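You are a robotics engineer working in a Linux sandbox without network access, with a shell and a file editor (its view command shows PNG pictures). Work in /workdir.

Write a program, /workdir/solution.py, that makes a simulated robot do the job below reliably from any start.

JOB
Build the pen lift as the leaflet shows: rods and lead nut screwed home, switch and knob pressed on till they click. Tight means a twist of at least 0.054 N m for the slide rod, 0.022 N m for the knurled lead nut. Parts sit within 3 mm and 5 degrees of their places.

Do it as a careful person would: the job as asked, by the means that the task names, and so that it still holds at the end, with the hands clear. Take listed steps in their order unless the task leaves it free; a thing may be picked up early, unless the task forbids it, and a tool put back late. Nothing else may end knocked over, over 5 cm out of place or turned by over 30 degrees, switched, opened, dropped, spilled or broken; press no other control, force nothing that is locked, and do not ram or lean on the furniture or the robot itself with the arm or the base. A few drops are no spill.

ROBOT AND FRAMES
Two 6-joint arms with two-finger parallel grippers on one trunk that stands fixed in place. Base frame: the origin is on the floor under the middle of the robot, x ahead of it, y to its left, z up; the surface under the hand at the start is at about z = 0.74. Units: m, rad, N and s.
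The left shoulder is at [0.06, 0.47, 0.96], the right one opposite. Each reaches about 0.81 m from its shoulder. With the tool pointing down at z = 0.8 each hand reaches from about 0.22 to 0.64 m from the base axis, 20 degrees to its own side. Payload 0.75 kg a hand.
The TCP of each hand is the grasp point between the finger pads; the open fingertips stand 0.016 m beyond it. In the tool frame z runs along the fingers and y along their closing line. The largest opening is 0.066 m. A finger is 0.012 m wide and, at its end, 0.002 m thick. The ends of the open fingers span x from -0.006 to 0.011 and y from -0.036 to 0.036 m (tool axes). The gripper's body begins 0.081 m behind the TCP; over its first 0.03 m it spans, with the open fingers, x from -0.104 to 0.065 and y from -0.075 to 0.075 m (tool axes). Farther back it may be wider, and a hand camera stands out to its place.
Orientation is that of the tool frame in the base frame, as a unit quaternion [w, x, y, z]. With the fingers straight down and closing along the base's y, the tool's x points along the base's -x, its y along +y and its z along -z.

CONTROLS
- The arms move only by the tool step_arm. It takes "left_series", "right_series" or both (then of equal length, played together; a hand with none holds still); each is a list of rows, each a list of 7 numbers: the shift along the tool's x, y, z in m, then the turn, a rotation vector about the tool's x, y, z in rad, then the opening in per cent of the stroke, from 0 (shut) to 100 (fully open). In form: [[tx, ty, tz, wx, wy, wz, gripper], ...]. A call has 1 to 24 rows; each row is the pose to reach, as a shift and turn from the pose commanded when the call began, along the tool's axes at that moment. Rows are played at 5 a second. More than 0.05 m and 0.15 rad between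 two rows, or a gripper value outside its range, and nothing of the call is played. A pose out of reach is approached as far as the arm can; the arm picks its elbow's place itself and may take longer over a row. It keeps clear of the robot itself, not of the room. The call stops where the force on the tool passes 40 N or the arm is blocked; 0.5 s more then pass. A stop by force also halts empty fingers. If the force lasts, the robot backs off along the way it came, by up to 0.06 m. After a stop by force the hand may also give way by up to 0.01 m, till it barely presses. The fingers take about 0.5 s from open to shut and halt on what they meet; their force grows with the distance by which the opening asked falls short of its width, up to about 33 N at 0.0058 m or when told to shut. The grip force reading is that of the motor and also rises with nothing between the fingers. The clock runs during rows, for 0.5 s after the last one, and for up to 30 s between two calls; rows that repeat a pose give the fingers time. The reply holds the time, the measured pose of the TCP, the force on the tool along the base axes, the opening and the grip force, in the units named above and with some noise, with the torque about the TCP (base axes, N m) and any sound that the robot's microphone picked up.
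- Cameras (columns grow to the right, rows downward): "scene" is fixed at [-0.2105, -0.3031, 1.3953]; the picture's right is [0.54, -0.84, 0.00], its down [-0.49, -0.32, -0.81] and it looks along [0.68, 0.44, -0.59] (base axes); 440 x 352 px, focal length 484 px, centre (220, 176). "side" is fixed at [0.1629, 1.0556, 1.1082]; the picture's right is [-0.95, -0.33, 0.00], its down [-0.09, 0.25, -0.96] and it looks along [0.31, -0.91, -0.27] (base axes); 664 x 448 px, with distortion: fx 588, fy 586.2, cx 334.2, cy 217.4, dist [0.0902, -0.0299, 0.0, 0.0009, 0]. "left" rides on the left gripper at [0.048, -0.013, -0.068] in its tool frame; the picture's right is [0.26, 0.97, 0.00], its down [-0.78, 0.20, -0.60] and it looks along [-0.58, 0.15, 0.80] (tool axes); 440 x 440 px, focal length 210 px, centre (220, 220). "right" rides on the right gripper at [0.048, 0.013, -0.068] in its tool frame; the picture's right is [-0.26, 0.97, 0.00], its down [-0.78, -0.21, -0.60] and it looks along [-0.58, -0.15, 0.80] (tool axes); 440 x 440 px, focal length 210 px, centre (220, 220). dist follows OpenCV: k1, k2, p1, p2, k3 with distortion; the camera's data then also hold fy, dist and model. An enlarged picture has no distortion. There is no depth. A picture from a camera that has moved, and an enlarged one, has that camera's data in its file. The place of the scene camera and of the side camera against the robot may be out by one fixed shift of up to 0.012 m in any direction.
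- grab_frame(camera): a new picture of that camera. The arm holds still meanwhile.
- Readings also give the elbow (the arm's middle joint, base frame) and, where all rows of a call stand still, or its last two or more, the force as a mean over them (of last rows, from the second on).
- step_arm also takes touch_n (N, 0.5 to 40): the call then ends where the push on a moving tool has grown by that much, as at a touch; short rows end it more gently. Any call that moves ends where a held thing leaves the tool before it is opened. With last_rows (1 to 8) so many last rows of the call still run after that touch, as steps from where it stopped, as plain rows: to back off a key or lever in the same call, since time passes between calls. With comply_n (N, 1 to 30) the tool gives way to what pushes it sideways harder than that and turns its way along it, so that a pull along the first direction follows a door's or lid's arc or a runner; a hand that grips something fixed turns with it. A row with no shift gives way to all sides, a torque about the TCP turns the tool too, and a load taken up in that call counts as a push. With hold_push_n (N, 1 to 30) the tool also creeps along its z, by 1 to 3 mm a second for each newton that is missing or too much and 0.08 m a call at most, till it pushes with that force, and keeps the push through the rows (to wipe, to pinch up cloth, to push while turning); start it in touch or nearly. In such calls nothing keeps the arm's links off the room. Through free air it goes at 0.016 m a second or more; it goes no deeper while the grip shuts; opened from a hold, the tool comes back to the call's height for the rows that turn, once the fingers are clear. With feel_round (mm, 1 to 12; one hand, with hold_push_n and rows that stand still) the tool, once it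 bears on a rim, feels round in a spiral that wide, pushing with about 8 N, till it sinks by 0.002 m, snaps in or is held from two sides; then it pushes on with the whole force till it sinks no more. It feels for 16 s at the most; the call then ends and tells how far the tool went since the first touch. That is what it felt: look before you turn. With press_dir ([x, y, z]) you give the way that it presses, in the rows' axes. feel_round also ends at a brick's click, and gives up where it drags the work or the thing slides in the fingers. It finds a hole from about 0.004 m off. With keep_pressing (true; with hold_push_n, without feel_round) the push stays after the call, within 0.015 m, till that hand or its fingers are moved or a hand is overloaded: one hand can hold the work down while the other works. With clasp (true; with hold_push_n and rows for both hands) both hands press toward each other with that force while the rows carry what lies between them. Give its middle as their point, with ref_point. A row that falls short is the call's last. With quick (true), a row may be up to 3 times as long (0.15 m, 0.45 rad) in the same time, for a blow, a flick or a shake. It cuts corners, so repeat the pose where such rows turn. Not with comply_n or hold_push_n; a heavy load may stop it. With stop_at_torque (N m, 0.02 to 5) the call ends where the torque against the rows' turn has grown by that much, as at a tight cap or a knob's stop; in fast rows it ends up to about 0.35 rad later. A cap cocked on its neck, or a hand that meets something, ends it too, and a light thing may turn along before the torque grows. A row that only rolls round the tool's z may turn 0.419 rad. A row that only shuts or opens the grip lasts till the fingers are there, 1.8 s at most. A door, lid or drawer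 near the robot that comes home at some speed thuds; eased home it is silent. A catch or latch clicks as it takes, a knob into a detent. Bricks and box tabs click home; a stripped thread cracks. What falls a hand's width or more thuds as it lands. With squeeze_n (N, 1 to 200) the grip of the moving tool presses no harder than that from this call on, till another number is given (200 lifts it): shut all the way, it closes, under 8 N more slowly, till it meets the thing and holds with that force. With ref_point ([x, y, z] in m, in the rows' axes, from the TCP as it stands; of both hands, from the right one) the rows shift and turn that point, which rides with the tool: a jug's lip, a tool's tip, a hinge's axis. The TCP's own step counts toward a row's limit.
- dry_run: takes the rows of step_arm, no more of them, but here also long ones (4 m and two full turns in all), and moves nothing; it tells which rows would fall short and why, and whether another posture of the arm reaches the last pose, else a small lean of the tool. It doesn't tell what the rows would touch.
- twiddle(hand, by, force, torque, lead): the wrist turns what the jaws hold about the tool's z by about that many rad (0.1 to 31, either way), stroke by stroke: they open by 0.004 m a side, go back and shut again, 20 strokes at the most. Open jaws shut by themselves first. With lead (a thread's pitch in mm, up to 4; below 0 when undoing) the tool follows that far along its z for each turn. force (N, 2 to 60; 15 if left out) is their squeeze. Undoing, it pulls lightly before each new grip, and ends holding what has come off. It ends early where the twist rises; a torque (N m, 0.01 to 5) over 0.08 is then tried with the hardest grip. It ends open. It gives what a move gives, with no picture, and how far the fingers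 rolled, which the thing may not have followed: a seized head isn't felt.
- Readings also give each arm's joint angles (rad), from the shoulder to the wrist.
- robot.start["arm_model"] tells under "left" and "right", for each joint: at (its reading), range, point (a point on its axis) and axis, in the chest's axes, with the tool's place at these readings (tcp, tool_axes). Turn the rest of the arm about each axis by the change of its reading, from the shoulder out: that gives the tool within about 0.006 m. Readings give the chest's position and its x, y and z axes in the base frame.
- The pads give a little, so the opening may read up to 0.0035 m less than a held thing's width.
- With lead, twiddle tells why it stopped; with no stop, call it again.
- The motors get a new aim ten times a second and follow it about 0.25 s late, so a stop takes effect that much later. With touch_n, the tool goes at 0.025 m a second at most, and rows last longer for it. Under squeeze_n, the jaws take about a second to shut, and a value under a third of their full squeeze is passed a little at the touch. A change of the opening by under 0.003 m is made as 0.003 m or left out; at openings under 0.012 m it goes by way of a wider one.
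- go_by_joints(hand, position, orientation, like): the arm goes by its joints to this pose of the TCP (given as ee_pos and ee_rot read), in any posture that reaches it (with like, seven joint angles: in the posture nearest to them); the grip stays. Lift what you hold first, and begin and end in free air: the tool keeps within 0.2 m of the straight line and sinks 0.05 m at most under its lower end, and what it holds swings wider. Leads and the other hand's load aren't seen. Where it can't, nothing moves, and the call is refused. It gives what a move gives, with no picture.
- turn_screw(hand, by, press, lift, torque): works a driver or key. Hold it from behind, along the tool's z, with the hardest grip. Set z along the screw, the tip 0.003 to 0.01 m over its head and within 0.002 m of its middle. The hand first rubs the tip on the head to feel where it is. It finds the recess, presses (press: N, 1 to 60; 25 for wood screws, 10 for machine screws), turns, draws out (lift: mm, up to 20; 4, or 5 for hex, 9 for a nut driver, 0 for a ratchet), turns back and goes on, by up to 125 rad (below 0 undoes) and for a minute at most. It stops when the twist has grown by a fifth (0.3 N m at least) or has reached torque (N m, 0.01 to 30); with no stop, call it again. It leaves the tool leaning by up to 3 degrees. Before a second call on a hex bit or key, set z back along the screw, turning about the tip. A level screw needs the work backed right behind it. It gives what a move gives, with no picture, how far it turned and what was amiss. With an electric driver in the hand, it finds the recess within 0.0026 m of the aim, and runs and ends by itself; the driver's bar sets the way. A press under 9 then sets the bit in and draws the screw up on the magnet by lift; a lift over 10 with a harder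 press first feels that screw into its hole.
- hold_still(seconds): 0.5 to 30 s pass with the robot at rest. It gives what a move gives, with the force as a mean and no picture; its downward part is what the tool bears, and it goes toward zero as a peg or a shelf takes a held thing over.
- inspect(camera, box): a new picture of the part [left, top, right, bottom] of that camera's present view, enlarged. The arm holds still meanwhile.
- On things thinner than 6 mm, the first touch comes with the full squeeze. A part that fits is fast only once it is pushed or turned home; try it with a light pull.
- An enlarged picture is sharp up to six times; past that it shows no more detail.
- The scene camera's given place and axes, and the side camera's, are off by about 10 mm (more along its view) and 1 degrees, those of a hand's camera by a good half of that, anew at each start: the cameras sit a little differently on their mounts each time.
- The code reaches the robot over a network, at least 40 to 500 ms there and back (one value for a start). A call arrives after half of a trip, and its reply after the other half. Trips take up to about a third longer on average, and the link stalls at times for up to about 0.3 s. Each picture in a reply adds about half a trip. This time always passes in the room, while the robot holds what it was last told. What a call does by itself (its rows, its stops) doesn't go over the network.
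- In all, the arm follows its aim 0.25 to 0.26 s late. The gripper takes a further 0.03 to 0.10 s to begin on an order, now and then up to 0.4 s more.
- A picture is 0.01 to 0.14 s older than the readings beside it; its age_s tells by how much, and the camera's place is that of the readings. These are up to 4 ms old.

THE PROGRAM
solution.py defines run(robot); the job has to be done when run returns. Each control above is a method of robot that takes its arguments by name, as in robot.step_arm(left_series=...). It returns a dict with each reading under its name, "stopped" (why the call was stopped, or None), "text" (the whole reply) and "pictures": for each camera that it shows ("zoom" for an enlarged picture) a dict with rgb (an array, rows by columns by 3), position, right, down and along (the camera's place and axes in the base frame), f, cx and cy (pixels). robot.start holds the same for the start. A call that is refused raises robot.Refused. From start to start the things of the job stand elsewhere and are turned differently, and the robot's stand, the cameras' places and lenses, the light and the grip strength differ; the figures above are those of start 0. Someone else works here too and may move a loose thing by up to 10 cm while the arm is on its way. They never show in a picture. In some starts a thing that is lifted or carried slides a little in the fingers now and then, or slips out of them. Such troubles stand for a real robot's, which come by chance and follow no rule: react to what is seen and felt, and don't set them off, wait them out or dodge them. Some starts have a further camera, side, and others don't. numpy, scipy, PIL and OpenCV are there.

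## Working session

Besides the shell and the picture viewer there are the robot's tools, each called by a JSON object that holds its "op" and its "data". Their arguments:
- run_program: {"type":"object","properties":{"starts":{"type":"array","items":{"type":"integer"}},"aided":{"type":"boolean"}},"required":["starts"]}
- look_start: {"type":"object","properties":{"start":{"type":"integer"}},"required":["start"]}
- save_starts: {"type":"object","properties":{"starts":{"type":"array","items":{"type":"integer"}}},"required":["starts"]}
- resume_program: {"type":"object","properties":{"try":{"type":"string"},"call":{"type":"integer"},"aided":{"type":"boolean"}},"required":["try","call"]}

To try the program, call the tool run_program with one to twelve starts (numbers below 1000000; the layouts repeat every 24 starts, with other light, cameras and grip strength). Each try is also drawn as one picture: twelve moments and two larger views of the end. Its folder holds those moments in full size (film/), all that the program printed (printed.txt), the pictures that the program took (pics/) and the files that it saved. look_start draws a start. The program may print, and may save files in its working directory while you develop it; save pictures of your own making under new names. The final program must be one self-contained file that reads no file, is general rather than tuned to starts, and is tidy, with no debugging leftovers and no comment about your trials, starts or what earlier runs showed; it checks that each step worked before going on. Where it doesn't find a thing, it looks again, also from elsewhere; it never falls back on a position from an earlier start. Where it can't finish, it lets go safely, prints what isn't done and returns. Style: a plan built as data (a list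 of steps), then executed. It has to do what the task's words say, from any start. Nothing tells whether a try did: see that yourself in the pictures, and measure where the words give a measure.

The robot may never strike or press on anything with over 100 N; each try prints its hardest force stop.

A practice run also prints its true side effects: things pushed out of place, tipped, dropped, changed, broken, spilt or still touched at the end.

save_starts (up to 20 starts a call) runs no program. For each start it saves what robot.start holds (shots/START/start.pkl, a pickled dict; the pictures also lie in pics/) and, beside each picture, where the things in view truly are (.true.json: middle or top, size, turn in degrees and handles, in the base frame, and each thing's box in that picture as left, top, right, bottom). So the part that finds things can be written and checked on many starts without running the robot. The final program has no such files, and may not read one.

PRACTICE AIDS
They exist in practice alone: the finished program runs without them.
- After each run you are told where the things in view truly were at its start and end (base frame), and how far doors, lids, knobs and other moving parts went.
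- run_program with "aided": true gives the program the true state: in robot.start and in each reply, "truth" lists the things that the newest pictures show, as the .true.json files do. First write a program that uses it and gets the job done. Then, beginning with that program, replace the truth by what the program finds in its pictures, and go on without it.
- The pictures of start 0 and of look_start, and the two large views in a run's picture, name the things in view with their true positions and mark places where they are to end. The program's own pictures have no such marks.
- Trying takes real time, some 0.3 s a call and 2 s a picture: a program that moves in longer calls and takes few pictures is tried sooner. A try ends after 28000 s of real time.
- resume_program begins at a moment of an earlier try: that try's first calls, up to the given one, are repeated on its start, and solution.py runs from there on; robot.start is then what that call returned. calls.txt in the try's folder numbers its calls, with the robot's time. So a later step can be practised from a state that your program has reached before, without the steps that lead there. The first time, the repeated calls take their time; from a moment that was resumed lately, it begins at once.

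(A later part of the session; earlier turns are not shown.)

```bash
cd /workdir; wc -l src/*.py solution.py; cat tools/mk.sh; cat src/h_plan.py src/i_grasp.py
```

```text
   143 src/a_kin.py
   357 src/b_fit.py
    77 src/c_hand.py
   217 src/d_arm.py
   149 src/e_parts.py
   117 src/f_survey.py
   173 src/g_bench.py
    39 src/h_plan.py
   241 src/i_grasp.py
   287 src/j_find.py
   182 src/k_look.py
   466 src/m_build.py
  2517 solution.py
  4965 total
#!/bin/bash
cd /workdir; cat src/*.py exp/rec.py exp/$1.py > solution.py; python3 -c "import ast;ast.parse(open('solution.py').read())"


# ---------------------------------------------------------------- the plan

class Step:
    """One part's way into the pen lift. Heights are those of its underside over the table, in mm.

    It meets the shaft or hole that guides it at the first of the `entries`; the others are further
    heights at which it may catch. `finish` is how it is made fast, `pitch` how far the hand may lean
    (degrees), and `fall` how far it may slide down by itself after the fingers have opened.
    """

    def __init__(self, number, kind, x, y, z, entries, finish="release", pitch=30, fall=0, lead=0, squeeze=35):
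        self.number, self.kind, self.finish = number, kind, finish
        self.seat = frame(np.array([x, ROD_Y + y, z]) * MM)
        self.entries = (np.array(entries) - z) * MM
        self.pitch, self.fall, self.lead, self.squeeze = np.radians(pitch), fall * MM, lead * MM, squeeze


THREAD_TURNS = 6
PLAN = [
    Step(2, MOTOR, 0, 0, 14, [21.4]),
    Step(3, ROD, ROD_X, 0, 22, [28.5], "screw", pitch=0, lead=1),
    Step(3, ROD, -ROD_X, 0, 22, [28.5], "screw", pitch=0, lead=1),
    Step(4, SLEEVE, ROD_X, 0, 30, [145, 135], fall=35),
    Step(4, SLEEVE, -ROD_X, 0, 30, [145, 135], fall=35),
    Step(5, CARRIAGE, 0, 0, 64, [168, 145, 135, 118], fall=20),
    Step(6, BUSH, ROD_X, 0, 68, [145, 135, 80]),
    Step(6, BUSH, -ROD_X, 0, 68, [145, 135, 80]),
    Step(7, NUT, 0, 0, 80, [168, 118, 87.5], "screw", pitch=0, lead=1.25, squeeze=15),
    Step(7, SWITCH, SEAT_X, 0, 80, [83.5], "press", pitch=10),
    Step(8, BUMPER, ROD_X, 0, 97, [145, 135], fall=5),
    Step(8, BUMPER, -ROD_X, 0, 97, [145, 135], fall=5),
    Step(9, BRIDGE, 0, 0, 135, [168, 145], pitch=20),
    Step(10, BEARING, 0, 0, 142, [168, 147], pitch=20, fall=6),
    Step(11, KNOB, 0, 0, 157.5, [168], "press", pitch=10),
    Step(12, PEN, 0, PEN_Y, 18, [80, 68]),
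    Step(13, WEIGHT, 0, PEN_Y, 86, [126], fall=20),
]


# ---------------------------------------------------------------- choosing grasps

PITCHES = np.radians([0] + [side * lean for lean in (10, 20, 30, 37, 43, 47, 51, 56) for side in (1, -1)])
HOVER = 35 * MM
RELAY = 3.0


def tilt_of(pose):
    return float(np.arccos(np.clip(pose[2, 2], -1, 1)))


def plainest(kind, pose):
    """Of the poses that look alike, the one with the top highest and, for a round part, a level y axis."""
    if kind.flips and pose[2, 2] < 0:
        pose = pose @ frame(EZ * kind.height, turn(EX * np.pi))
    if kind.folds == 0:
        pose = pose @ frame(R=turn(EZ * np.arctan2(pose[2, 1], pose[2, 0])))
    return pose


def awkwardness(arm, pose):
    """Grows as the arm gets near its full stretch or the ends of its joints."""
    q = arm.joints_for(pose, 0.997)
    stretch = norm(pose[:3, 3] - pose[:3, 2] * arm.kin.hand - arm.kin.shoulder) / (arm.kin.upper + arm.kin.fore)
    return max(stretch - 0.94, 0) / 0.04 + max(0.5 - q[4], 0) * 3 + 0.2 * abs(q[3]) + max(abs(q[5]) - 2.6, 0) * 3


def tightness(room):
    return max(8 * MM - room, 0) ** 2 / (4 * MM) ** 2


class Grasp:
    """A way to take a part where it lies: the tool's pose, and the part's pose in the tool frame."""

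    def __init__(self, arm, thing, pose, pinch, cost):
        self.arm, self.thing, self.pose, self.cost = arm, thing, pose, cost
        self.point, self.closing, self.width = pinch
        self.hold = inv(pose) @ thing.pose
        self.opening = None
        self.up = unit(EZ - pose[:3, 1] * pose[2, 1])
        self.over = apply(thing.pose, thing.kind.shape.skin)[:, 2].max() - apply(pose, PADS)[2]

    @property
    def hover(self):
        return shifted(self.pose, self.up * max(HOVER, self.over + 18 * MM))

    def squared(self, hold):
        """A part's pose in the tool frame once the closing fingers have centred and squared it."""
        point = apply(hold, self.point)
        return nudged(hold, np.r_[-EY * point[1], turn_vector(swing(hold[:3, :3] @ self.closing, EY))], point)

    def is_free(self, bench, *skip):
        """Settles how far the fingers open; False if they have no room."""
        way = [blend(self.pose, self.hover, s) for s in (0, 0.25, 0.6, 1)]
        for gap in (8 * MM, 5 * MM, 3 * MM):
            gap = min(gap, (STROKE - self.width) / 2)
            room = bench.room(self.arm, way, self.width + 2 * gap, *skip)
            if room is None:
                return False
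            if room > 0.4 * MM:
                rooms = [bench.room(self.arm, [shifted(self.pose, EZ * 5 * MM)], width, self.thing, *skip)
                         for width in (self.width, self.width + 2 * gap)]
                if None not in rooms and min(rooms) > (2.5 if gap > 4 * MM else 1) * MM:
                    self.opening = self.width + 2 * gap
                    self.cost += tightness(min(*rooms, gap + 2 * MM))
                    return True
        return False


def grasps_of(arm, thing):
    """All grasps of a part that the arm can reach, the easiest first."""
    found = []
    for point, closing, width in thing.kind.pinches:
        across = thing.pose[:3, :3] @ closing
        slope, lever = abs(across[2]), norm((apply(thing.pose, point) - thing.middle)[:2])
        if slope > 0.5 or lever * thing.kind.weight > 0.05:
            continue
        tips = apply(thing.pose, point) - EZ * 1.5 * MM * np.sin(tilt_of(thing.pose)) ** 2
        lines = [(across, 4 * slope)] + [(unit(across * [1, 1, 0]), 8 * slope)] * bool(thing.kind.folds and 0.03 < slope < 0.27)
        for (y, cost), side, pitch in product(lines, (1, -1), PITCHES):
            z = unit(y * y[2] - EZ)
            R = np.c_[side * np.cross(y, z), side * y, z] @ turn(EY * pitch)
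            pose = frame(tips - R @ PADS + EZ * 3 * MM * abs(np.sin(pitch)) * (point[2] < 5 * MM), R)
            if arm.joints_for(pose) is not None:
                found.append(Grasp(arm, thing, pose, (point, side * closing, width), cost + 2 * abs(pitch) + awkwardness(arm, pose)))
    return sorted(found, key=lambda grasp: grasp.cost)


def lean_of(hold):
    """How far the hand leans when the part in it is upright."""
    return float(np.arccos(np.clip(-hold[2, 2], -1, 1)))


def way_in(bench, arm, step, hold, width):
    """The best turn of a held part for a step: cost, the part's pose on the base, height of release. Or None."""
    if lean_of(hold) > step.pitch + np.radians(4):
        return None
    best, count = None, step.kind.folds or 16
    for k in range(count):
        seat = step.seat @ frame(R=turn(EZ * 2 * np.pi * k / count))
        home = bench.base.pose @ seat @ inv(hold)
        top = shifted(home, EZ * (step.entries[0] + 12 * MM))
        if arm.joints_for(top) is None:
            continue
        for fall in np.linspace(0, step.fall, 1 + int(np.ceil(step.fall / 0.007))):
            low = shifted(home, EZ * (fall + 3 * MM))
            room = bench.room(arm, [low, blend(low, top, 0.5), top], width + 8 * MM)
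            if room is not None and room > 2.5 * MM:
                cost = tightness(room) + awkwardness(arm, top) + fall / 0.02 + 0.3 * abs(seat[0, :3] @ hold[0, :3])
                cost += max(arm.kin.side * arm.joints_for(top)[5] + 2.2, 0) / 2 if step.lead else 0
                if best is None or cost < best[0]:
                    best = cost, seat, fall
                if room > 8 * MM:
                    break
    return best


def landings(kind, hold):
    """A held part's poses at rest over the origin, upright and lying, as far as the hand can lean."""
    back = -hold[2, :3]
    side = unit(np.cross(hold[1, :3], EZ))
    side = (np.round(side) if kind.folds else side) * np.sign(side @ back)
    turns = [swing(up, EZ) for up in (EZ, side) if up @ back > np.cos(np.radians(72))]
    return [frame(-R @ kind.middle * [1, 1, 0] - EZ * (kind.shape.skin @ R[2]).min(), R) for R in turns]


def resting_places(bench, thing, rest, fitter):
    """Places to set a part down, with a cost that is low where the fitting arm can take it up well."""
    kind = thing.kind
    if kind.name in HOLDERS and rest[2, 2] > 0.9:
        return [(0.0, p) for p in bench.holders(kind) if bench.gaps(np.r_[p + EZ * 0.07, 0][None], thing)[0] > 0.01]
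    with bench.as_planned():
        spots = bench.spots(thing)
    spare = spots[:, 3] - np.linalg.norm(apply(rest, kind.shape.skin)[:, :2], axis=1).max() * (0.6 if kind.radius > 0.06 else 1)
    reach = np.linalg.norm(spots[:, :2] - fitter.kin.shoulder[:2], axis=1)
    centre = (bench.planned[0][1] if bench.planned else bench.base.pose)[:2, 3]
    from_base = np.linalg.norm(spots[:, :2] - centre, axis=1)
    away = np.linalg.norm(spots[:, :3] - thing.middle, axis=1)
    cost = (np.maximum(0.025 - spare, 0) / 0.012 + np.maximum(np.abs(reach - 0.43) - 0.1, 0) ** 2 / 0.04 ** 2
            + np.maximum(0.15 - from_base, 0) / 0.03 + away + np.maximum(0.1 - away, 0) / 0.03
            + np.maximum(0.32 - spots[:, 0], 0) / 0.04)
    return [(cost[i], spots[i, :3]) for i in np.argsort(cost) if spare[i] > 6 * MM and cost[i] < 40]


def is_handy(bench, arms, thing, pose):
    """Whether a part set down like this can be taken up so that it comes nearer to being fitted."""
    lean, arms = (0.05, arms[:1]) if pose[2, 2] > 0.9 else (np.radians(55), arms)
    grasps = [g for arm in arms for g in grasps_of(arm, Thing(thing.kind, pose)) if lean_of(g.hold) < lean]
    with bench.as_planned():
        return any(grasp.is_free(bench, thing) for grasp in grasps)


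def way_down(bench, arm, thing, hold, width, fitter, thorough=False):
    """The best way to set a held part down: cost and the part's pose there. Or None."""
    ways = (way_to_rest(bench, arm, thing, hold, width, fitter, rest, check)
            for rest in landings(thing.kind, hold) for check in [True] * thorough + [False])
    return next(filter(None, ways), None)


def way_to_rest(bench, arm, thing, hold, width, fitter, rest, thorough):
    tool = rest @ inv(hold)
    turns = [frame(R=turn(EZ * a)) for a in np.arange(12) * np.pi / 6]
    wrists = np.array([apply(T @ tool, -EZ * arm.kin.hand) for T in turns]) + EZ * HOVER - arm.kin.shoulder
    skin = thing.kind.shape.skin[apply(rest, thing.kind.shape.skin)[:, 2] > 5 * MM]
    best, tried = None, []
    for cost, place in resting_places(bench, thing, rest, fitter):
        if len(tried) > 25 or best and cost > best[0]:
            break
        within = np.linalg.norm(wrists + place, axis=1) < 0.975 * (arm.kin.upper + arm.kin.fore)
        if not within.any() or any(norm(place - other) < 0.015 for other in tried):
            continue
        tried.append(place)
        for index in np.flatnonzero(within):
            pose = shifted(turns[index] @ rest, place)
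            low = pose @ inv(hold)
            top = shifted(low, EZ * HOVER)
            if arm.joints_for(top) is None or best and cost + awkwardness(arm, top) > best[0]:
                continue
            room = bench.room(arm, [shifted(low, EZ * 7 * MM), top], width + 10 * MM, thing)
            clear = thing.kind.name in HOLDERS or bench.gaps(balls_at(pose, skin), thing).min() > 4.5 * MM
            if room is not None and room > 4 * MM and clear:
                total = cost + awkwardness(arm, top) + tightness(room)
                if (best is None or total < best[0]) and (not thorough or is_handy(bench, [fitter, arm], thing, pose)):
                    best = total, pose
    return best and (best[0] + RELAY * (1 if rest[2, 2] > 0.9 else 3), best[1])


def working_place(bench, arm):
    """The nearest pose, along a free way, at which the arm can work straight down on all of the base."""
    start, skin = bench.base.pose, BASE.shape.skins[0]
    skin = skin[(np.abs(skin[:, :2]) > [0.08, 0.05]).any(1) & (skin[:, 2] < 0.008)]
    wrists = np.array([[ROD_X, ROD_Y, 150], [-ROD_X, ROD_Y, 150], [0, ROD_Y, 205]]) * MM + EZ * arm.kin.hand
    front = table_grid(bench.CELL, 0)[np.argmax(bench.bare.mean(1) > 0.2), 0, 0]

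    def stretch(pose):
        return np.linalg.norm(apply(pose, wrists) - arm.kin.shoulder, axis=1).max() / (arm.kin.upper + arm.kin.fore)

    def cost(pose):
        return 10 * max(stretch(pose) - 0.95, 0) + norm((pose - start)[:3, 3]) + 0.1 * abs(yaw_of(inv(start) @ pose))

    def gap(pose):
        points = apply(pose, skin)
        clear = bench.gaps(balls_at(pose, skin), *bench.things, table=False).min()
        return min(clear, points[:, 0].min() - front - 0.02)

    if stretch(start) < 0.972:
        return start
    poses = [shifted(start @ frame(R=turn(EZ * yaw)), [x, y, 0]) for x in np.arange(0, -0.2, -0.01)
             for y in np.arange(-2, 6) * 0.01 for yaw in (0, -0.1, 0.1)]
    needed = min(8 * MM, gap(start) - MM)
    return next(pose for pose in sorted(poses, key=cost) if all(gap(blend(start, pose, s)) > needed for s in (1, 0.5)))


def best_grasp(bench, arms, things, step=None, *skip):
    """The grasp that brings one of these parts nearest to being fitted; without a step, to being set aside."""
    best, least = None, np.inf
    grasps = [grasp for thing in things for arm in arms for grasp in grasps_of(arm, thing)]

    def is_direct(grasp):
        return step is not None and grasp.arm is arms[0] and lean_of(grasp.hold) < step.pitch + np.radians(2)

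    def at_least(grasp):
        return grasp.cost + RELAY * (0 if is_direct(grasp) else 1 if lean_of(grasp.hold) < np.radians(60) else 3)

    ways = {}
    for grasp in sorted(grasps, key=at_least):
        if at_least(grasp) > least - 0.2:
            break
        alike = grasp.hold[:3, 2:] if grasp.thing.kind.folds == 0 else grasp.hold[:3]
        key = grasp.arm, grasp.thing, (np.round(alike, 2) + 0.0).tobytes()
        if grasp.cost + ways.get(key, 0) > least - 0.2 or not grasp.is_free(bench, *skip):
            continue
        if key not in ways:
            way = (is_direct(grasp) and way_in(bench, grasp.arm, step, grasp.hold, grasp.width)
                   or way_down(bench, grasp.arm, grasp.thing, grasp.hold, grasp.width, arms[0]))
            ways[key] = way[0] if way else np.inf
        if grasp.cost + ways[key] < least:
            best, least = grasp, grasp.cost + ways[key]
    return best
```

```bash
cd /workdir; cat src/m_build.py
```

```text
# ---------------------------------------------------------------- taking parts up and setting them down

class Handler(Surveyor):
    def __init__(self, robot):
        super().__init__(robot)
        self.fitting = None

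    def pick(self, grasp):
        arm, thing, kind = grasp.arm, grasp.thing, grasp.thing.kind
        log("== pick", kind.name, arm.hand, "cost", grasp.cost, "lean", np.degrees(lean_of(grasp.hold)), "tilt", np.degrees(tilt_of(thing.pose)))  #D
        self.travel(arm, grasp.hover, grasp.opening)
        view = arm.look_at(apply(thing.pose, kind.shape.skin), 12 * MM)
        lies_flat = abs(np.sin(2 * tilt_of(thing.pose))) < 0.01 and kind.name not in HOLDERS
        doubt = spread(4, 0.5, 3, 0.5) if lies_flat else spread(4, 2, 3, 0.5)
        fit = best_fit([view], kind.shape, [thing.pose], doubt, screens=self.bench.solids(thing))
        show("hover " + kind.name, view, kind.shape, fit, thing.pose)  #D
        if fit.support < 0.3:
            self.bench.emptied.append(thing.pose[:3, 3])
            raise Trouble(f"the {kind.name} is not where it was", thing)
        thing.pose, goal = fit.pose, fit.pose @ inv(grasp.hold)
        if kind.folds == 0 and tilt_of(fit.pose) < 0.1:
            goal = shifted(grasp.pose, apply(goal, PADS) - apply(grasp.pose, PADS))
        arm.settle(shifted(goal, grasp.up * (grasp.over + 6 * MM)), within=1.5 * MM, tries=2)
        miss = arm.settle(goal, within=0.8 * MM, tries=3)
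        arm.grip(0)
        log("gripped", miss / MM, arm.width / MM, arm.reply[arm.hand + "_finger_force"])  #D
        if abs(arm.width + 1.3 * MM - grasp.width) > 2.5 * MM:
            raise Trouble(f"the {kind.name} is not between the fingers", thing)
        arm.load, thing.width, thing.is_fast = thing, arm.width, False
        thing.hold = thing.first_hold = grasp.squared(inv(arm.pose) @ thing.pose)
        if kind is not BASE:
            self.withdraw(arm, 55 * MM if kind.name in HOLDERS else HOVER)
            self.check_hold(arm, 0.0)
            self.bench.emptied.append(thing.pose[:3, 3])
        return arm

    def sees_hold(self, arm, inertia=0.08):
        """Measures how the part sits in the fingers; a change counts if it fits the picture better by `inertia`."""
        thing, kind = arm.load, arm.load.kind
        if arm.width < thing.width - 3 * MM:
            raise Trouble(f"the {kind.name} has slipped out of the fingers", thing)
        doubt = np.r_[np.array([3, 0.15, 3]) * MM, np.radians([1, 5, 2 if kind.folds else 0.5])]
        skin, pivot = apply(thing.hold, kind.shape.skin), apply(inv(thing.hold), PADS)
        for reach, tips, slides in ((4, (0, -0.06, 0.06, -0.15, 0.15), (0,)), (10, np.r_[0:7, -6:0] * 0.1, (0, -5, 5, 10))):
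            view = arm.look_at(apply(arm.pose, skin[skin[:, 2] > -0.02]), (reach + 3) * MM).seen_from(arm.mount)
            guesses = [nudged(thing.hold, np.r_[0, 0, z * MM, 0, a, 0], PADS) for a in tips for z in slides]
            fit = best_fit([uncover(view, skin)], kind.shape, guesses, doubt, reach * MM, (), pivot, reach, 0.5 * MM)
            same = Fit([view], kind.shape, thing.hold, doubt / 1000, reach=MM, pivot=pivot)
            fit = same if same.support > fit.support - inertia else fit
            show("held " + kind.name, view, kind.shape, fit, thing.hold)  #D
            if fit.support > (0.4 if reach == 4 else 0.25):
                thing.hold = fit.pose
                return True
        return False

    def check_hold(self, arm, inertia=0.08):
        if not self.sees_hold(arm, inertia):
            raise Trouble(f"the {arm.load.kind.name} does not sit well in the fingers", arm.load)

    def withdraw(self, arm, height):
        """Lifts the hand straight up, as far towards this height as it reaches."""
        if not arm.aim_known:
            arm.restate_aim()
        for pose in (shifted(arm.pose, EZ * h) for h in np.arange(height, 0, -4 * MM)):
            if arm.joints_for(pose, 0.993) is not None:
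                return arm.glide(pose, step=7 * MM)

    def let_go(self, arm, gap=9 * MM):
        arm.grip(max(arm.width, arm.load.width if arm.load else 0) + gap, squeeze_n=200)
        if arm.load:
            arm.load.hold = arm.load = None

    def sighting_pose(self, arm, entry, target):
        """A pose near the entry from which the camera sees the target past the held part."""
        shape = arm.load.kind.shape
        ring = target + (24 if arm.load.kind is MOTOR else 9) * MM * np.array([heading(a * np.pi / 4) for a in range(8)])
        best = np.inf, shifted(entry, EZ * 10 * MM)
        offsets = [d * heading(a) + EZ * 0.016 for d in (0.015, 0.03, 0.045) for a in np.arange(12) * np.pi / 6]
        for pose in [shifted(entry, offset) for offset in offsets + [EZ * 0.016, EZ * 0.035]]:
            way = [blend(pose, shifted(entry, EZ * 10 * MM), s) for s in np.linspace(0, 0.9, 7)]
            room = self.bench.room(arm, way, arm.width)
            if room is None:
                continue
            held, lens = pose @ arm.load.hold, arm.lens(pose)
            hidden = np.any([other.hides(apply(inv(at), lens.pose[:3, 3]), apply(inv(at), ring + EZ * 3 * MM), MM)
                             for other, at in ((shape, held), (self.bench.assembly(), self.bench.base.pose))], 0)
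            swept = np.vstack([balls_at(at @ arm.load.hold, shape.skin) for at in way])
            room = min(room, self.bench.gaps(swept, far=0.015).min() - 2 * MM)
            cost = (10 * np.mean(hidden | ~lens.shows(lens.project(ring), 20)) + 3 * tightness(room) + 20 * (room < MM)
                    + norm((pose - entry)[:3, 3]) / 0.03 + 2 * angle_between(lens.pose[:3, 3] - target, EZ))
            best = (cost, pose) if cost < best[0] else best
        return best[1]

    def line_up(self, arm, shape, pose, place, entry):
        """Brings the held part near the entry to its place on a shape; returns the tool's pose with the part there."""
        thing, seat = arm.load, inv(pose) @ place
        mouth = seat[:3, 3] + EZ * entry
        self.travel(arm, self.sighting_pose(arm, shifted(place @ inv(thing.hold), EZ * entry), apply(pose, mouth)))
        self.check_hold(arm)
        held = [(thing.kind.shape, arm.pose @ thing.hold)]
        if thing.kind.folds:
            view = arm.look_at(apply(pose, shape.skin), 8 * MM)
            fit = best_fit([view], shape, [pose], spread(3, 0.01, 1, 0.5), 6 * MM, held)
            show("whole", view, shape, fit, pose)  #D
            pose = fit.pose if fit.support > 0.35 and fit.count > 60 else pose
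        radius = (38 if thing.kind is MOTOR else 18) * MM
        for pad, enough in ((6 * MM, 0.33), (18 * MM, 0.28)):
            view, near = arm.look(apply(pose, mouth), radius + pad - 6 * MM), shape.near(mouth, radius + 2 * (pad - 6 * MM))
            fit = best_fit([view], near, [pose], spread(pad / 3 / MM, 0.01, 0.3, 0.05), pad, held, mouth, cell=0.35 * MM)
            show("mouth " + thing.kind.name, view, near, fit, pose)  #D
            if fit.support > enough:
                return fit.pose @ seat @ inv(thing.hold)
        raise Trouble(f"the place for the {thing.kind.name} is not to be seen")

    @staticmethod
    def height(arm, home):
        """How far the held part still is above its place."""
        return ((arm.pose - home) @ arm.load.hold)[2, 3]

    def enter(self, arm, home, entry, depth=2.5 * MM):
        """Lowers the part past a height at which it may catch, feeling round with a light push if it does."""
        tip = arm.load.hold[:3, 3]
        if self.height(arm, home) > entry + 6 * MM:
            arm.glide(shifted(home, EZ * (entry + 4 * MM)), False, 7 * MM)
        arm.glide(shifted(home, EZ * (entry - 1.5 * MM)), False, 2 * MM, push=2.0)
        log("entered", entry / MM, (apply(arm.pose, tip) - apply(home, tip) - EZ * entry) / MM)  #D
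        for radius in (2.5 * MM, 4 * MM):
            if self.height(arm, home) > entry - depth:
                self.wiggle(arm, home, radius)
                log("wiggled", (apply(arm.pose, tip) - apply(home, tip) - EZ * entry) / MM)  #D
        if self.height(arm, home) > entry - depth:
            raise Trouble(f"the {arm.load.kind.name} does not go in")

    def wiggle(self, arm, home, radius):
        centre = shifted(home, EZ * (self.height(arm, home) - 1.5 * MM))
        tip = apply(centre, arm.load.hold[:3, 3])
        twist = 10 * radius * (arm.load.kind in (MOTOR, SWITCH)) + 4 * radius * (arm.load.kind is BRIDGE)
        spiral = [nudged(centre, np.r_[radius * s * heading(18 * s), EZ * twist * np.sin(29 * s)], tip)
                  for s in np.linspace(0.1, 1, 19)]
        arm.follow([arm.reach(pose) for pose in spiral + [centre]], False, arm.push)

    def slide_in(self, arm, home, entries):
        if len(entries) and self.height(arm, home) > entries[0]:
            miss = arm.settle(shifted(home, EZ * (entries[0] + 5 * MM)), arm.load.hold[:3, 3], 0.7 * MM, 5)
            log("over entry", miss / MM)  #D
        for entry in entries:
            if self.height(arm, home) > entry - 2.5 * MM:
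                self.enter(arm, home, entry, 2.5 * MM if entry > 7.6 * MM or arm.load.kind in (MOTOR, BEARING) else -3.5 * MM)

    def put_down(self, arm):
        thing, bench = arm.load, self.bench
        way = way_down(bench, arm, thing, thing.hold, arm.width, self.left, thorough=True)
        if way is None:
            raise Trouble(f"there is no place to set the {thing.kind.name} down")
        log("put down", way[0], way[1][:3, 3] / MM)  #D
        if thing.kind.name in HOLDERS and way[1][2, 2] > 0.9:
            depth = (35.4 if thing.kind is ROD else 42.5) * MM
            home = self.line_up(arm, *bench.fixtures[0], way[1], depth)
            self.slide_in(arm, home, [depth, depth - 10 * MM])
        else:
            self.travel(arm, shifted(way[1] @ inv(thing.hold), EZ * 0.02))
            self.sees_hold(arm)
            home = way[1] @ inv(thing.hold)
        arm.glide(home, False, 5 * MM, push=1.0)
        thing.pose = plainest(thing.kind, shifted(way[1], ((arm.pose - home) @ thing.hold)[:3, 3] * [1, 1, 0]))
        bench.emptied = [place for place in bench.emptied if norm(place - thing.pose[:3, 3]) > 0.025]
        self.let_go(arm, 12 * MM)
        self.withdraw(arm, max(HOVER, thing.pose[2, 3] + thing.kind.height - arm.pose[2, 3] + 0.025))

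    def choose(self, things, step=None):
        """A grasp of one of these parts or, failing that, of a loose part that is in the way."""
        bench = self.bench
        grasp = best_grasp(bench, self.arms, [t for t in things if not any(o.covers(t) for o in bench.loose())], step)
        neighbours = sorted(((o.distance(t.middle), i) for t in things for i, o in enumerate(bench.loose()) if o is not t))
        for other in [bench.loose()[i] for distance, i in neighbours[:4] if distance < 0.12]:
            if grasp is None and best_grasp(bench, self.arms, [t for t in things if t is not other], step, other):
                grasp = best_grasp(bench, self.arms, [other])
        grasp = grasp or best_grasp(bench, self.arms, things, step)
        if grasp is None:
            raise Trouble(f"there is no room to take the {things[0].kind.name}", things[0])
        return grasp

    def free_hand(self, arm):
        """Lifts a hand clear, with its part if that is loose; returns a part that has fallen out of it."""
        bench, thing = self.bench, arm.load
        if thing and arm.width > thing.width - 3 * MM and thing is not bench.base and not thing.turns:
            over_base = bench.base.distance(apply(arm.pose, PADS) * [1, 1, 0] + EZ * bench.level) < 0.01
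            self.withdraw(arm, bench.level + (0.18 if over_base else 0.07) - (arm.pose @ thing.hold)[2, 3])
            self.fitting = None
            return None
        if thing and thing is not bench.base and not self.fitting:
            thing.pose = arm.pose @ thing.hold
        if arm.opening == 0 or thing:
            self.let_go(arm)
        if arm.pose[2, 3] < bench.level + 0.2:
            self.withdraw(arm, 0.06)
        return None if self.fitting else thing

    def recover(self, trouble):
        """Brings both hands up again, and looks for whatever is no longer where it was."""
        bench = self.bench
        lost = {trouble.thing, *[self.free_hand(arm) for arm in self.arms]} - {None, bench.base}
        for arm in self.laden():
            arm.load.troubles += 1
            if arm.load.troubles % 3:
                return
            self.put_down(arm)
        bench.things = [t for t in bench.things if t not in lost]
        for thing in lost:
            self.look_for(thing.kind, np.r_[thing.middle[:2], bench.level])
        if not lost:
            self.find_base()

    def laden(self):
        return [arm for arm in self.arms if arm.load]

    def attempt(self, action, *arguments, tries=14):
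        """Repeats an action until it reports that it is done, putting things right after each trouble."""
        trouble = None
        for _ in range(tries):
            try:
                if trouble:
                    self.recover(trouble)
                    trouble = None
                if action(*arguments):
                    return
            except (Trouble, self.robot.Refused) as error:
                print(f"Trying again: {error}.")
                fail(); peek(self, self.left.pose[:3, 3], 0.1, ("scene",))  #D
                trouble = error if isinstance(error, Trouble) else Trouble(str(error))
        raise trouble or Trouble("it takes too many moves")

    def finish(self):
        for arm in self.arms:
            for action in (self.free_hand, self.put_down, self.park):
                try:
                    if arm.load or action != self.put_down:
                        action(arm)
                except (Trouble, self.robot.Refused) as error:
                    print(f"While clearing away: {error}.")


# ---------------------------------------------------------------- building

class Builder(Handler):
    def prepare(self):
        """Uncovers hidden parts, clears the ground round the pen lift, and draws the base within reach."""
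        bench = self.bench
        for arm in self.laden():
            self.put_down(arm)
        for cover in bench.loose(BRIDGE) + bench.loose(CARRIAGE):
            under = [thing for thing in bench.loose() if cover.covers(thing)]
            if not cover.moved and (under or any(bench.lacks(step.kind) for step in PLAN)):
                place = cover.middle
                self.put_down(self.pick(self.choose([cover])))
                cover.moved = norm(cover.middle - place) > 0.01
                bench.things = [thing for thing in bench.things if thing not in under]
                self.search(self.overview(place))
                return False
        goal = working_place(bench, self.left)
        way = np.vstack([apply(blend(bench.base.pose, goal, s), BASE.shape.skin) for s in np.linspace(0, 1, 5)])
        bench.planned = [(bench.assembly(PLAN), goal)]
        moves = norm(goal - bench.base.pose) > 0.005
        for thing in bench.loose():
            if thing.kind.name in HOLDERS or thing.moved or norm(thing.middle - goal[:3, 3]) > 0.2:
                continue
            in_the_way = moves and thing.kind.shape.distance(apply(inv(thing.pose), way)).min() < 0.008
            with bench.as_planned():
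                grasp = best_grasp(bench, self.arms, [thing])
            if in_the_way or thing.kind is not MOTOR and (grasp is None or grasp.cost > 3.5):
                thing.moved = True
                grasp = self.choose([thing])
                thing.moved, grasp.thing.moved = grasp.thing.moved, True
                self.put_down(self.pick(grasp))
                return False
        if moves:
            grasps = (g for arm in self.arms for g in grasps_of(arm, bench.base)
                      if arm.joints_for(goal @ inv(g.hold)) is not None and g.is_free(bench))
            grasp = next(grasps, None)
            if grasp is None:
                raise Trouble("there is no room to take the base")
            arm = self.pick(grasp)
            for pose, lift in ((arm.pose, 7 * MM), (goal @ inv(bench.base.hold), 7 * MM), (goal @ inv(bench.base.hold), 0)):
                arm.glide(shifted(pose, EZ * lift), False, 4 * MM)
            bench.move_base(goal)
            self.let_go(arm)
            self.withdraw(arm, HOVER)
        self.find_base()
        return True

    def fit_part(self, step):
        """One move of a part towards its place; True once it is there and fast."""
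        bench = self.bench
        if self.fitting:
            return self.check_fit(step, *self.fitting)
        if not self.laden():
            if not bench.loose(step.kind):
                self.look_for(step.kind)
            if not bench.loose(step.kind):
                raise GivingUp(f"no {step.kind.name} is to be found")
            self.pick(self.choose(bench.loose(step.kind), step))
        arm = self.laden()[0]
        thing = arm.load
        way = arm is self.left and thing.kind is step.kind and way_in(bench, arm, step, thing.hold, arm.width)
        if way:
            _, seat, fall = way
            home = self.line_up(arm, bench.assembly(), bench.base.pose, bench.base.pose @ seat, step.entries[0])
            self.fitting = thing, seat, fall
            self.drive_home(arm, home, step, fall)
        else:
            self.put_down(arm)
        return False

    def drive_home(self, arm, home, step, fall):
        thing = arm.load
        arm.clicked, thing.is_fast = thing.is_fast, step.finish == "release"
        self.slide_in(arm, home, step.entries[step.entries > fall + bool(thing.turns)])
        thing.is_fast = getattr(self, step.finish)(arm, shifted(home, EZ * fall), step)
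        self.withdraw(arm, 0.045)

    def check_fit(self, step, thing, seat, fall):
        """Looks whether the part is home; takes hold of it again if it isn't."""
        arm, bench = self.left, self.bench
        thing.pose = bench.base.pose @ seat
        seen = self.height_in_place(thing, seat, step.entries[0])
        if seen is None:
            self.fitting = None
            raise Trouble(f"the {step.kind.name} is not in its place", thing)
        height, view = seen
        if thing.kind is MOTOR and label_shares([tint(view)], thing.pose)[0] < 0.3:
            if not turn_to_label(thing, [view] + self.close_ups([thing])):
                self.fitting = None
                return False
        if thing.is_fast and height < (1.5 if step.lead else 2.2) * MM:
            thing.seat, self.fitting = seat, None
            bench.move_base(bench.base.pose)
            return True
        log("again", height / MM, thing.is_fast)  #D
        thing.pose = shifted(bench.base.pose @ seat, EZ * height)
        home = bench.base.pose @ seat @ inv(thing.first_hold)
        self.travel(arm, shifted(home, EZ * (max(step.entries[0], height + 0.03) + 0.01)), thing.width + 12 * MM)
        arm.settle(shifted(home, EZ * max(height, fall)), within=MM, tries=2)
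        arm.grip(0)
        if abs(arm.width - thing.width) > 2.5 * MM:
            raise Trouble(f"the {step.kind.name} is not between the fingers")
        arm.load, thing.hold = thing, inv(arm.pose) @ thing.pose
        if thing.turns:
            thing.turns = float(np.clip(THREAD_TURNS - (height - 0.5 * MM) / step.lead, 0, thing.turns))
        self.drive_home(arm, shifted(arm.pose, -EZ * height), step, fall)
        return False

    def release(self, arm, home, step):
        arm.glide(home, False, 5 * MM, push=1.5)
        log("down", ((arm.pose - home) @ arm.load.hold)[:3, 3] / MM)  #D
        if self.height(arm, home) > 3 * MM:
            self.wiggle(arm, home, 2.5 * MM)
            arm.glide(home, False, 5 * MM, push=1.5)
            log("down again", ((arm.pose - home) @ arm.load.hold)[:3, 3] / MM)  #D
        self.let_go(arm)
        return True

    def screw(self, arm, home, step):
        """Turns the part down its thread, the last of the way in short strokes, till the fingers slip round it."""
        thing, side = arm.load, arm.kin.side
        place, angle, height = home @ thing.hold, arm.reach(home)[5], self.height(arm, home)
        short, twists = 7 * MM / thing.width, []

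        def pose_at(roll, h):
            return place @ frame(EZ * h, turn(-EZ * side * (roll - angle))) @ inv(thing.hold)

        def rolls_within(by):
            """The wrist's angles over a turn by this much, as far as its range and the room allow."""
            end = np.clip(arm.q[5] + side * by, -2.9, 2.9)
            rolls = np.linspace(arm.q[5], end, 2 + int(abs(end - arm.q[5]) / 0.12))
            rooms = [self.bench.room(arm, [pose_at(roll, height + 4 * MM)], arm.width) for roll in rolls[1:]]
            return rolls[:1 + [room is None or room < -1.5 * MM for room in rooms + [None]].index(True)]

        def sweep(by, sink=0.0, push=0.0):
            rolls = rolls_within(by)
            turns = np.abs(rolls - rolls[0]) / (2 * np.pi)
            poses = [pose_at(roll, height - sink * n) for roll, n in zip(rolls, turns)]
            arm.follow([arm.reach(pose) for pose in poses[::-3][::-1]], False, push, quick=True)
            return turns[-1]

        if not thing.turns:
            thing.turns = 0.01
            thing.turns += sweep(6, step.lead, push=2.0)
            height = self.height(arm, home)
            if thing.kind is ROD:
                arm.glide(pose_at(arm.q[5], height + 4 * MM), False)
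                log("pulled", thing.turns, height / MM, (self.height(arm, home) - height) / MM)  #D
            if self.height(arm, home) > height + 2.9 * MM:
                height += 3 * MM
                sweep(-6)
                thing.turns = 0.0
                raise Trouble(f"the thread of the {thing.kind.name} has not caught")
        for _ in range(50):
            twist = arm.reply[arm.hand + "_torque"][2]
            arm.grip(thing.width + 7 * MM, squeeze_n=200)
            twists.append(twist * (thing.turns > THREAD_TURNS - 0.5))
            log("turned", thing.turns, ((arm.pose @ thing.hold)[:3, 3] - place[:3, 3]) / MM, twist, arm.reply["left_torque"][2])  #D
            is_tight = thing.turns > THREAD_TURNS + 0.4 and np.mean(twists[-5:]) > 0.075
            if is_tight or thing.turns > THREAD_TURNS + 1.2:
                break
            stroke = max(2 * np.pi * (THREAD_TURNS - 0.2 - thing.turns), short)
            if np.ptp(rolls_within(stroke)) < min(stroke, 2) - 0.05:
                sweep(-6)
                at = shifted(place, EZ * max(THREAD_TURNS - thing.turns, 0) * step.lead)
                place = shifted(place, self.drift_of(arm, thing.kind, at))
                arm.settle(pose_at(arm.q[5], height), within=0.8 * MM, tries=1)
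            arm.grip(0, squeeze_n=step.squeeze)
            if abs(arm.width - thing.width) > 3 * MM:
                raise Trouble(f"the {thing.kind.name} is not between the fingers")
            sink = step.lead * (thing.turns < THREAD_TURNS)
            turns = sweep(stroke, sink)
            thing.turns, height = thing.turns + turns, height - turns * sink
        self.let_go(arm, 0)
        return thing.turns > THREAD_TURNS

    def drift_of(self, arm, kind, pose):
        """How far to the side of a pose on the pen lift a part is seen."""
        view = arm.look_at(apply(pose, kind.shape.skin), 7 * MM)
        screens = [(self.bench.assembly(), self.bench.base.pose)]
        fit = best_fit([view], kind.shape, [pose], spread(2, 0.3, 0.1, 0.5), 5 * MM, screens,
                       apply(inv(pose) @ arm.pose, PADS), cell=0.5 * MM)
        show("drift " + kind.name, view, kind.shape, fit, pose)  #D
        return (fit.pivot - apply(arm.pose, PADS)) * [1, 1, 0] * (fit.support > 0.4)

    def press(self, arm, home, step):
        """Presses the part on until it clicks: first in the grip, then with the fingertips on its top."""
        thing, place = arm.load, home @ arm.load.hold
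        arm.glide(home, False, 2 * MM, push=2.0)
        self.wiggle(arm, home, 2 * MM)
        height = self.height(arm, home)
        log("press from", height / MM)  #D
        arm.press_until_click(shifted(home, EZ * height), 12)
        self.let_go(arm)
        if not arm.clicked:
            self.withdraw(arm, 0.02)
            y = arm.pose[:3, 1] if thing.kind.folds == 0 else place[:3, 1] * np.sign(place[:3, 1] @ arm.pose[:3, 1] + 1e-9)
            R = tool_axes(np.arctan2(y[0], -y[1]))
            top = frame(place[:3, 3] + EZ * ((14.9 if thing.kind is SWITCH else 16) * MM + height) - R @ PADS, R)
            arm.grip(9.5 * MM)
            arm.settle(shifted(top, EZ * 6 * MM), within=0.8 * MM)
            arm.glide(top, False, 2 * MM, push=2.0)
            arm.press_until_click(shifted(top, EZ * (arm.pose - top)[2, 3]), 27)
        thing.presses += 1
        return arm.clicked or thing.presses > 3


def run(robot):
    builder, left = Builder(robot), list(PLAN)
    try:
        builder.survey()
        save(builder, "s")  #D
        builder.attempt(builder.prepare, tries=16)
        while left:
            save(builder, len(PLAN) - len(left))  #D
            builder.attempt(builder.fit_part, left[0])
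            print(f"Step {left[0].number}: the {left.pop(0).kind.name} is in place.")
    except (Trouble, GivingUp, robot.Refused) as error:
        print(f"Stopping: {error}. Not fitted: {', '.join(step.kind.name for step in left)}.")
        fail()  #D
    builder.finish()
```

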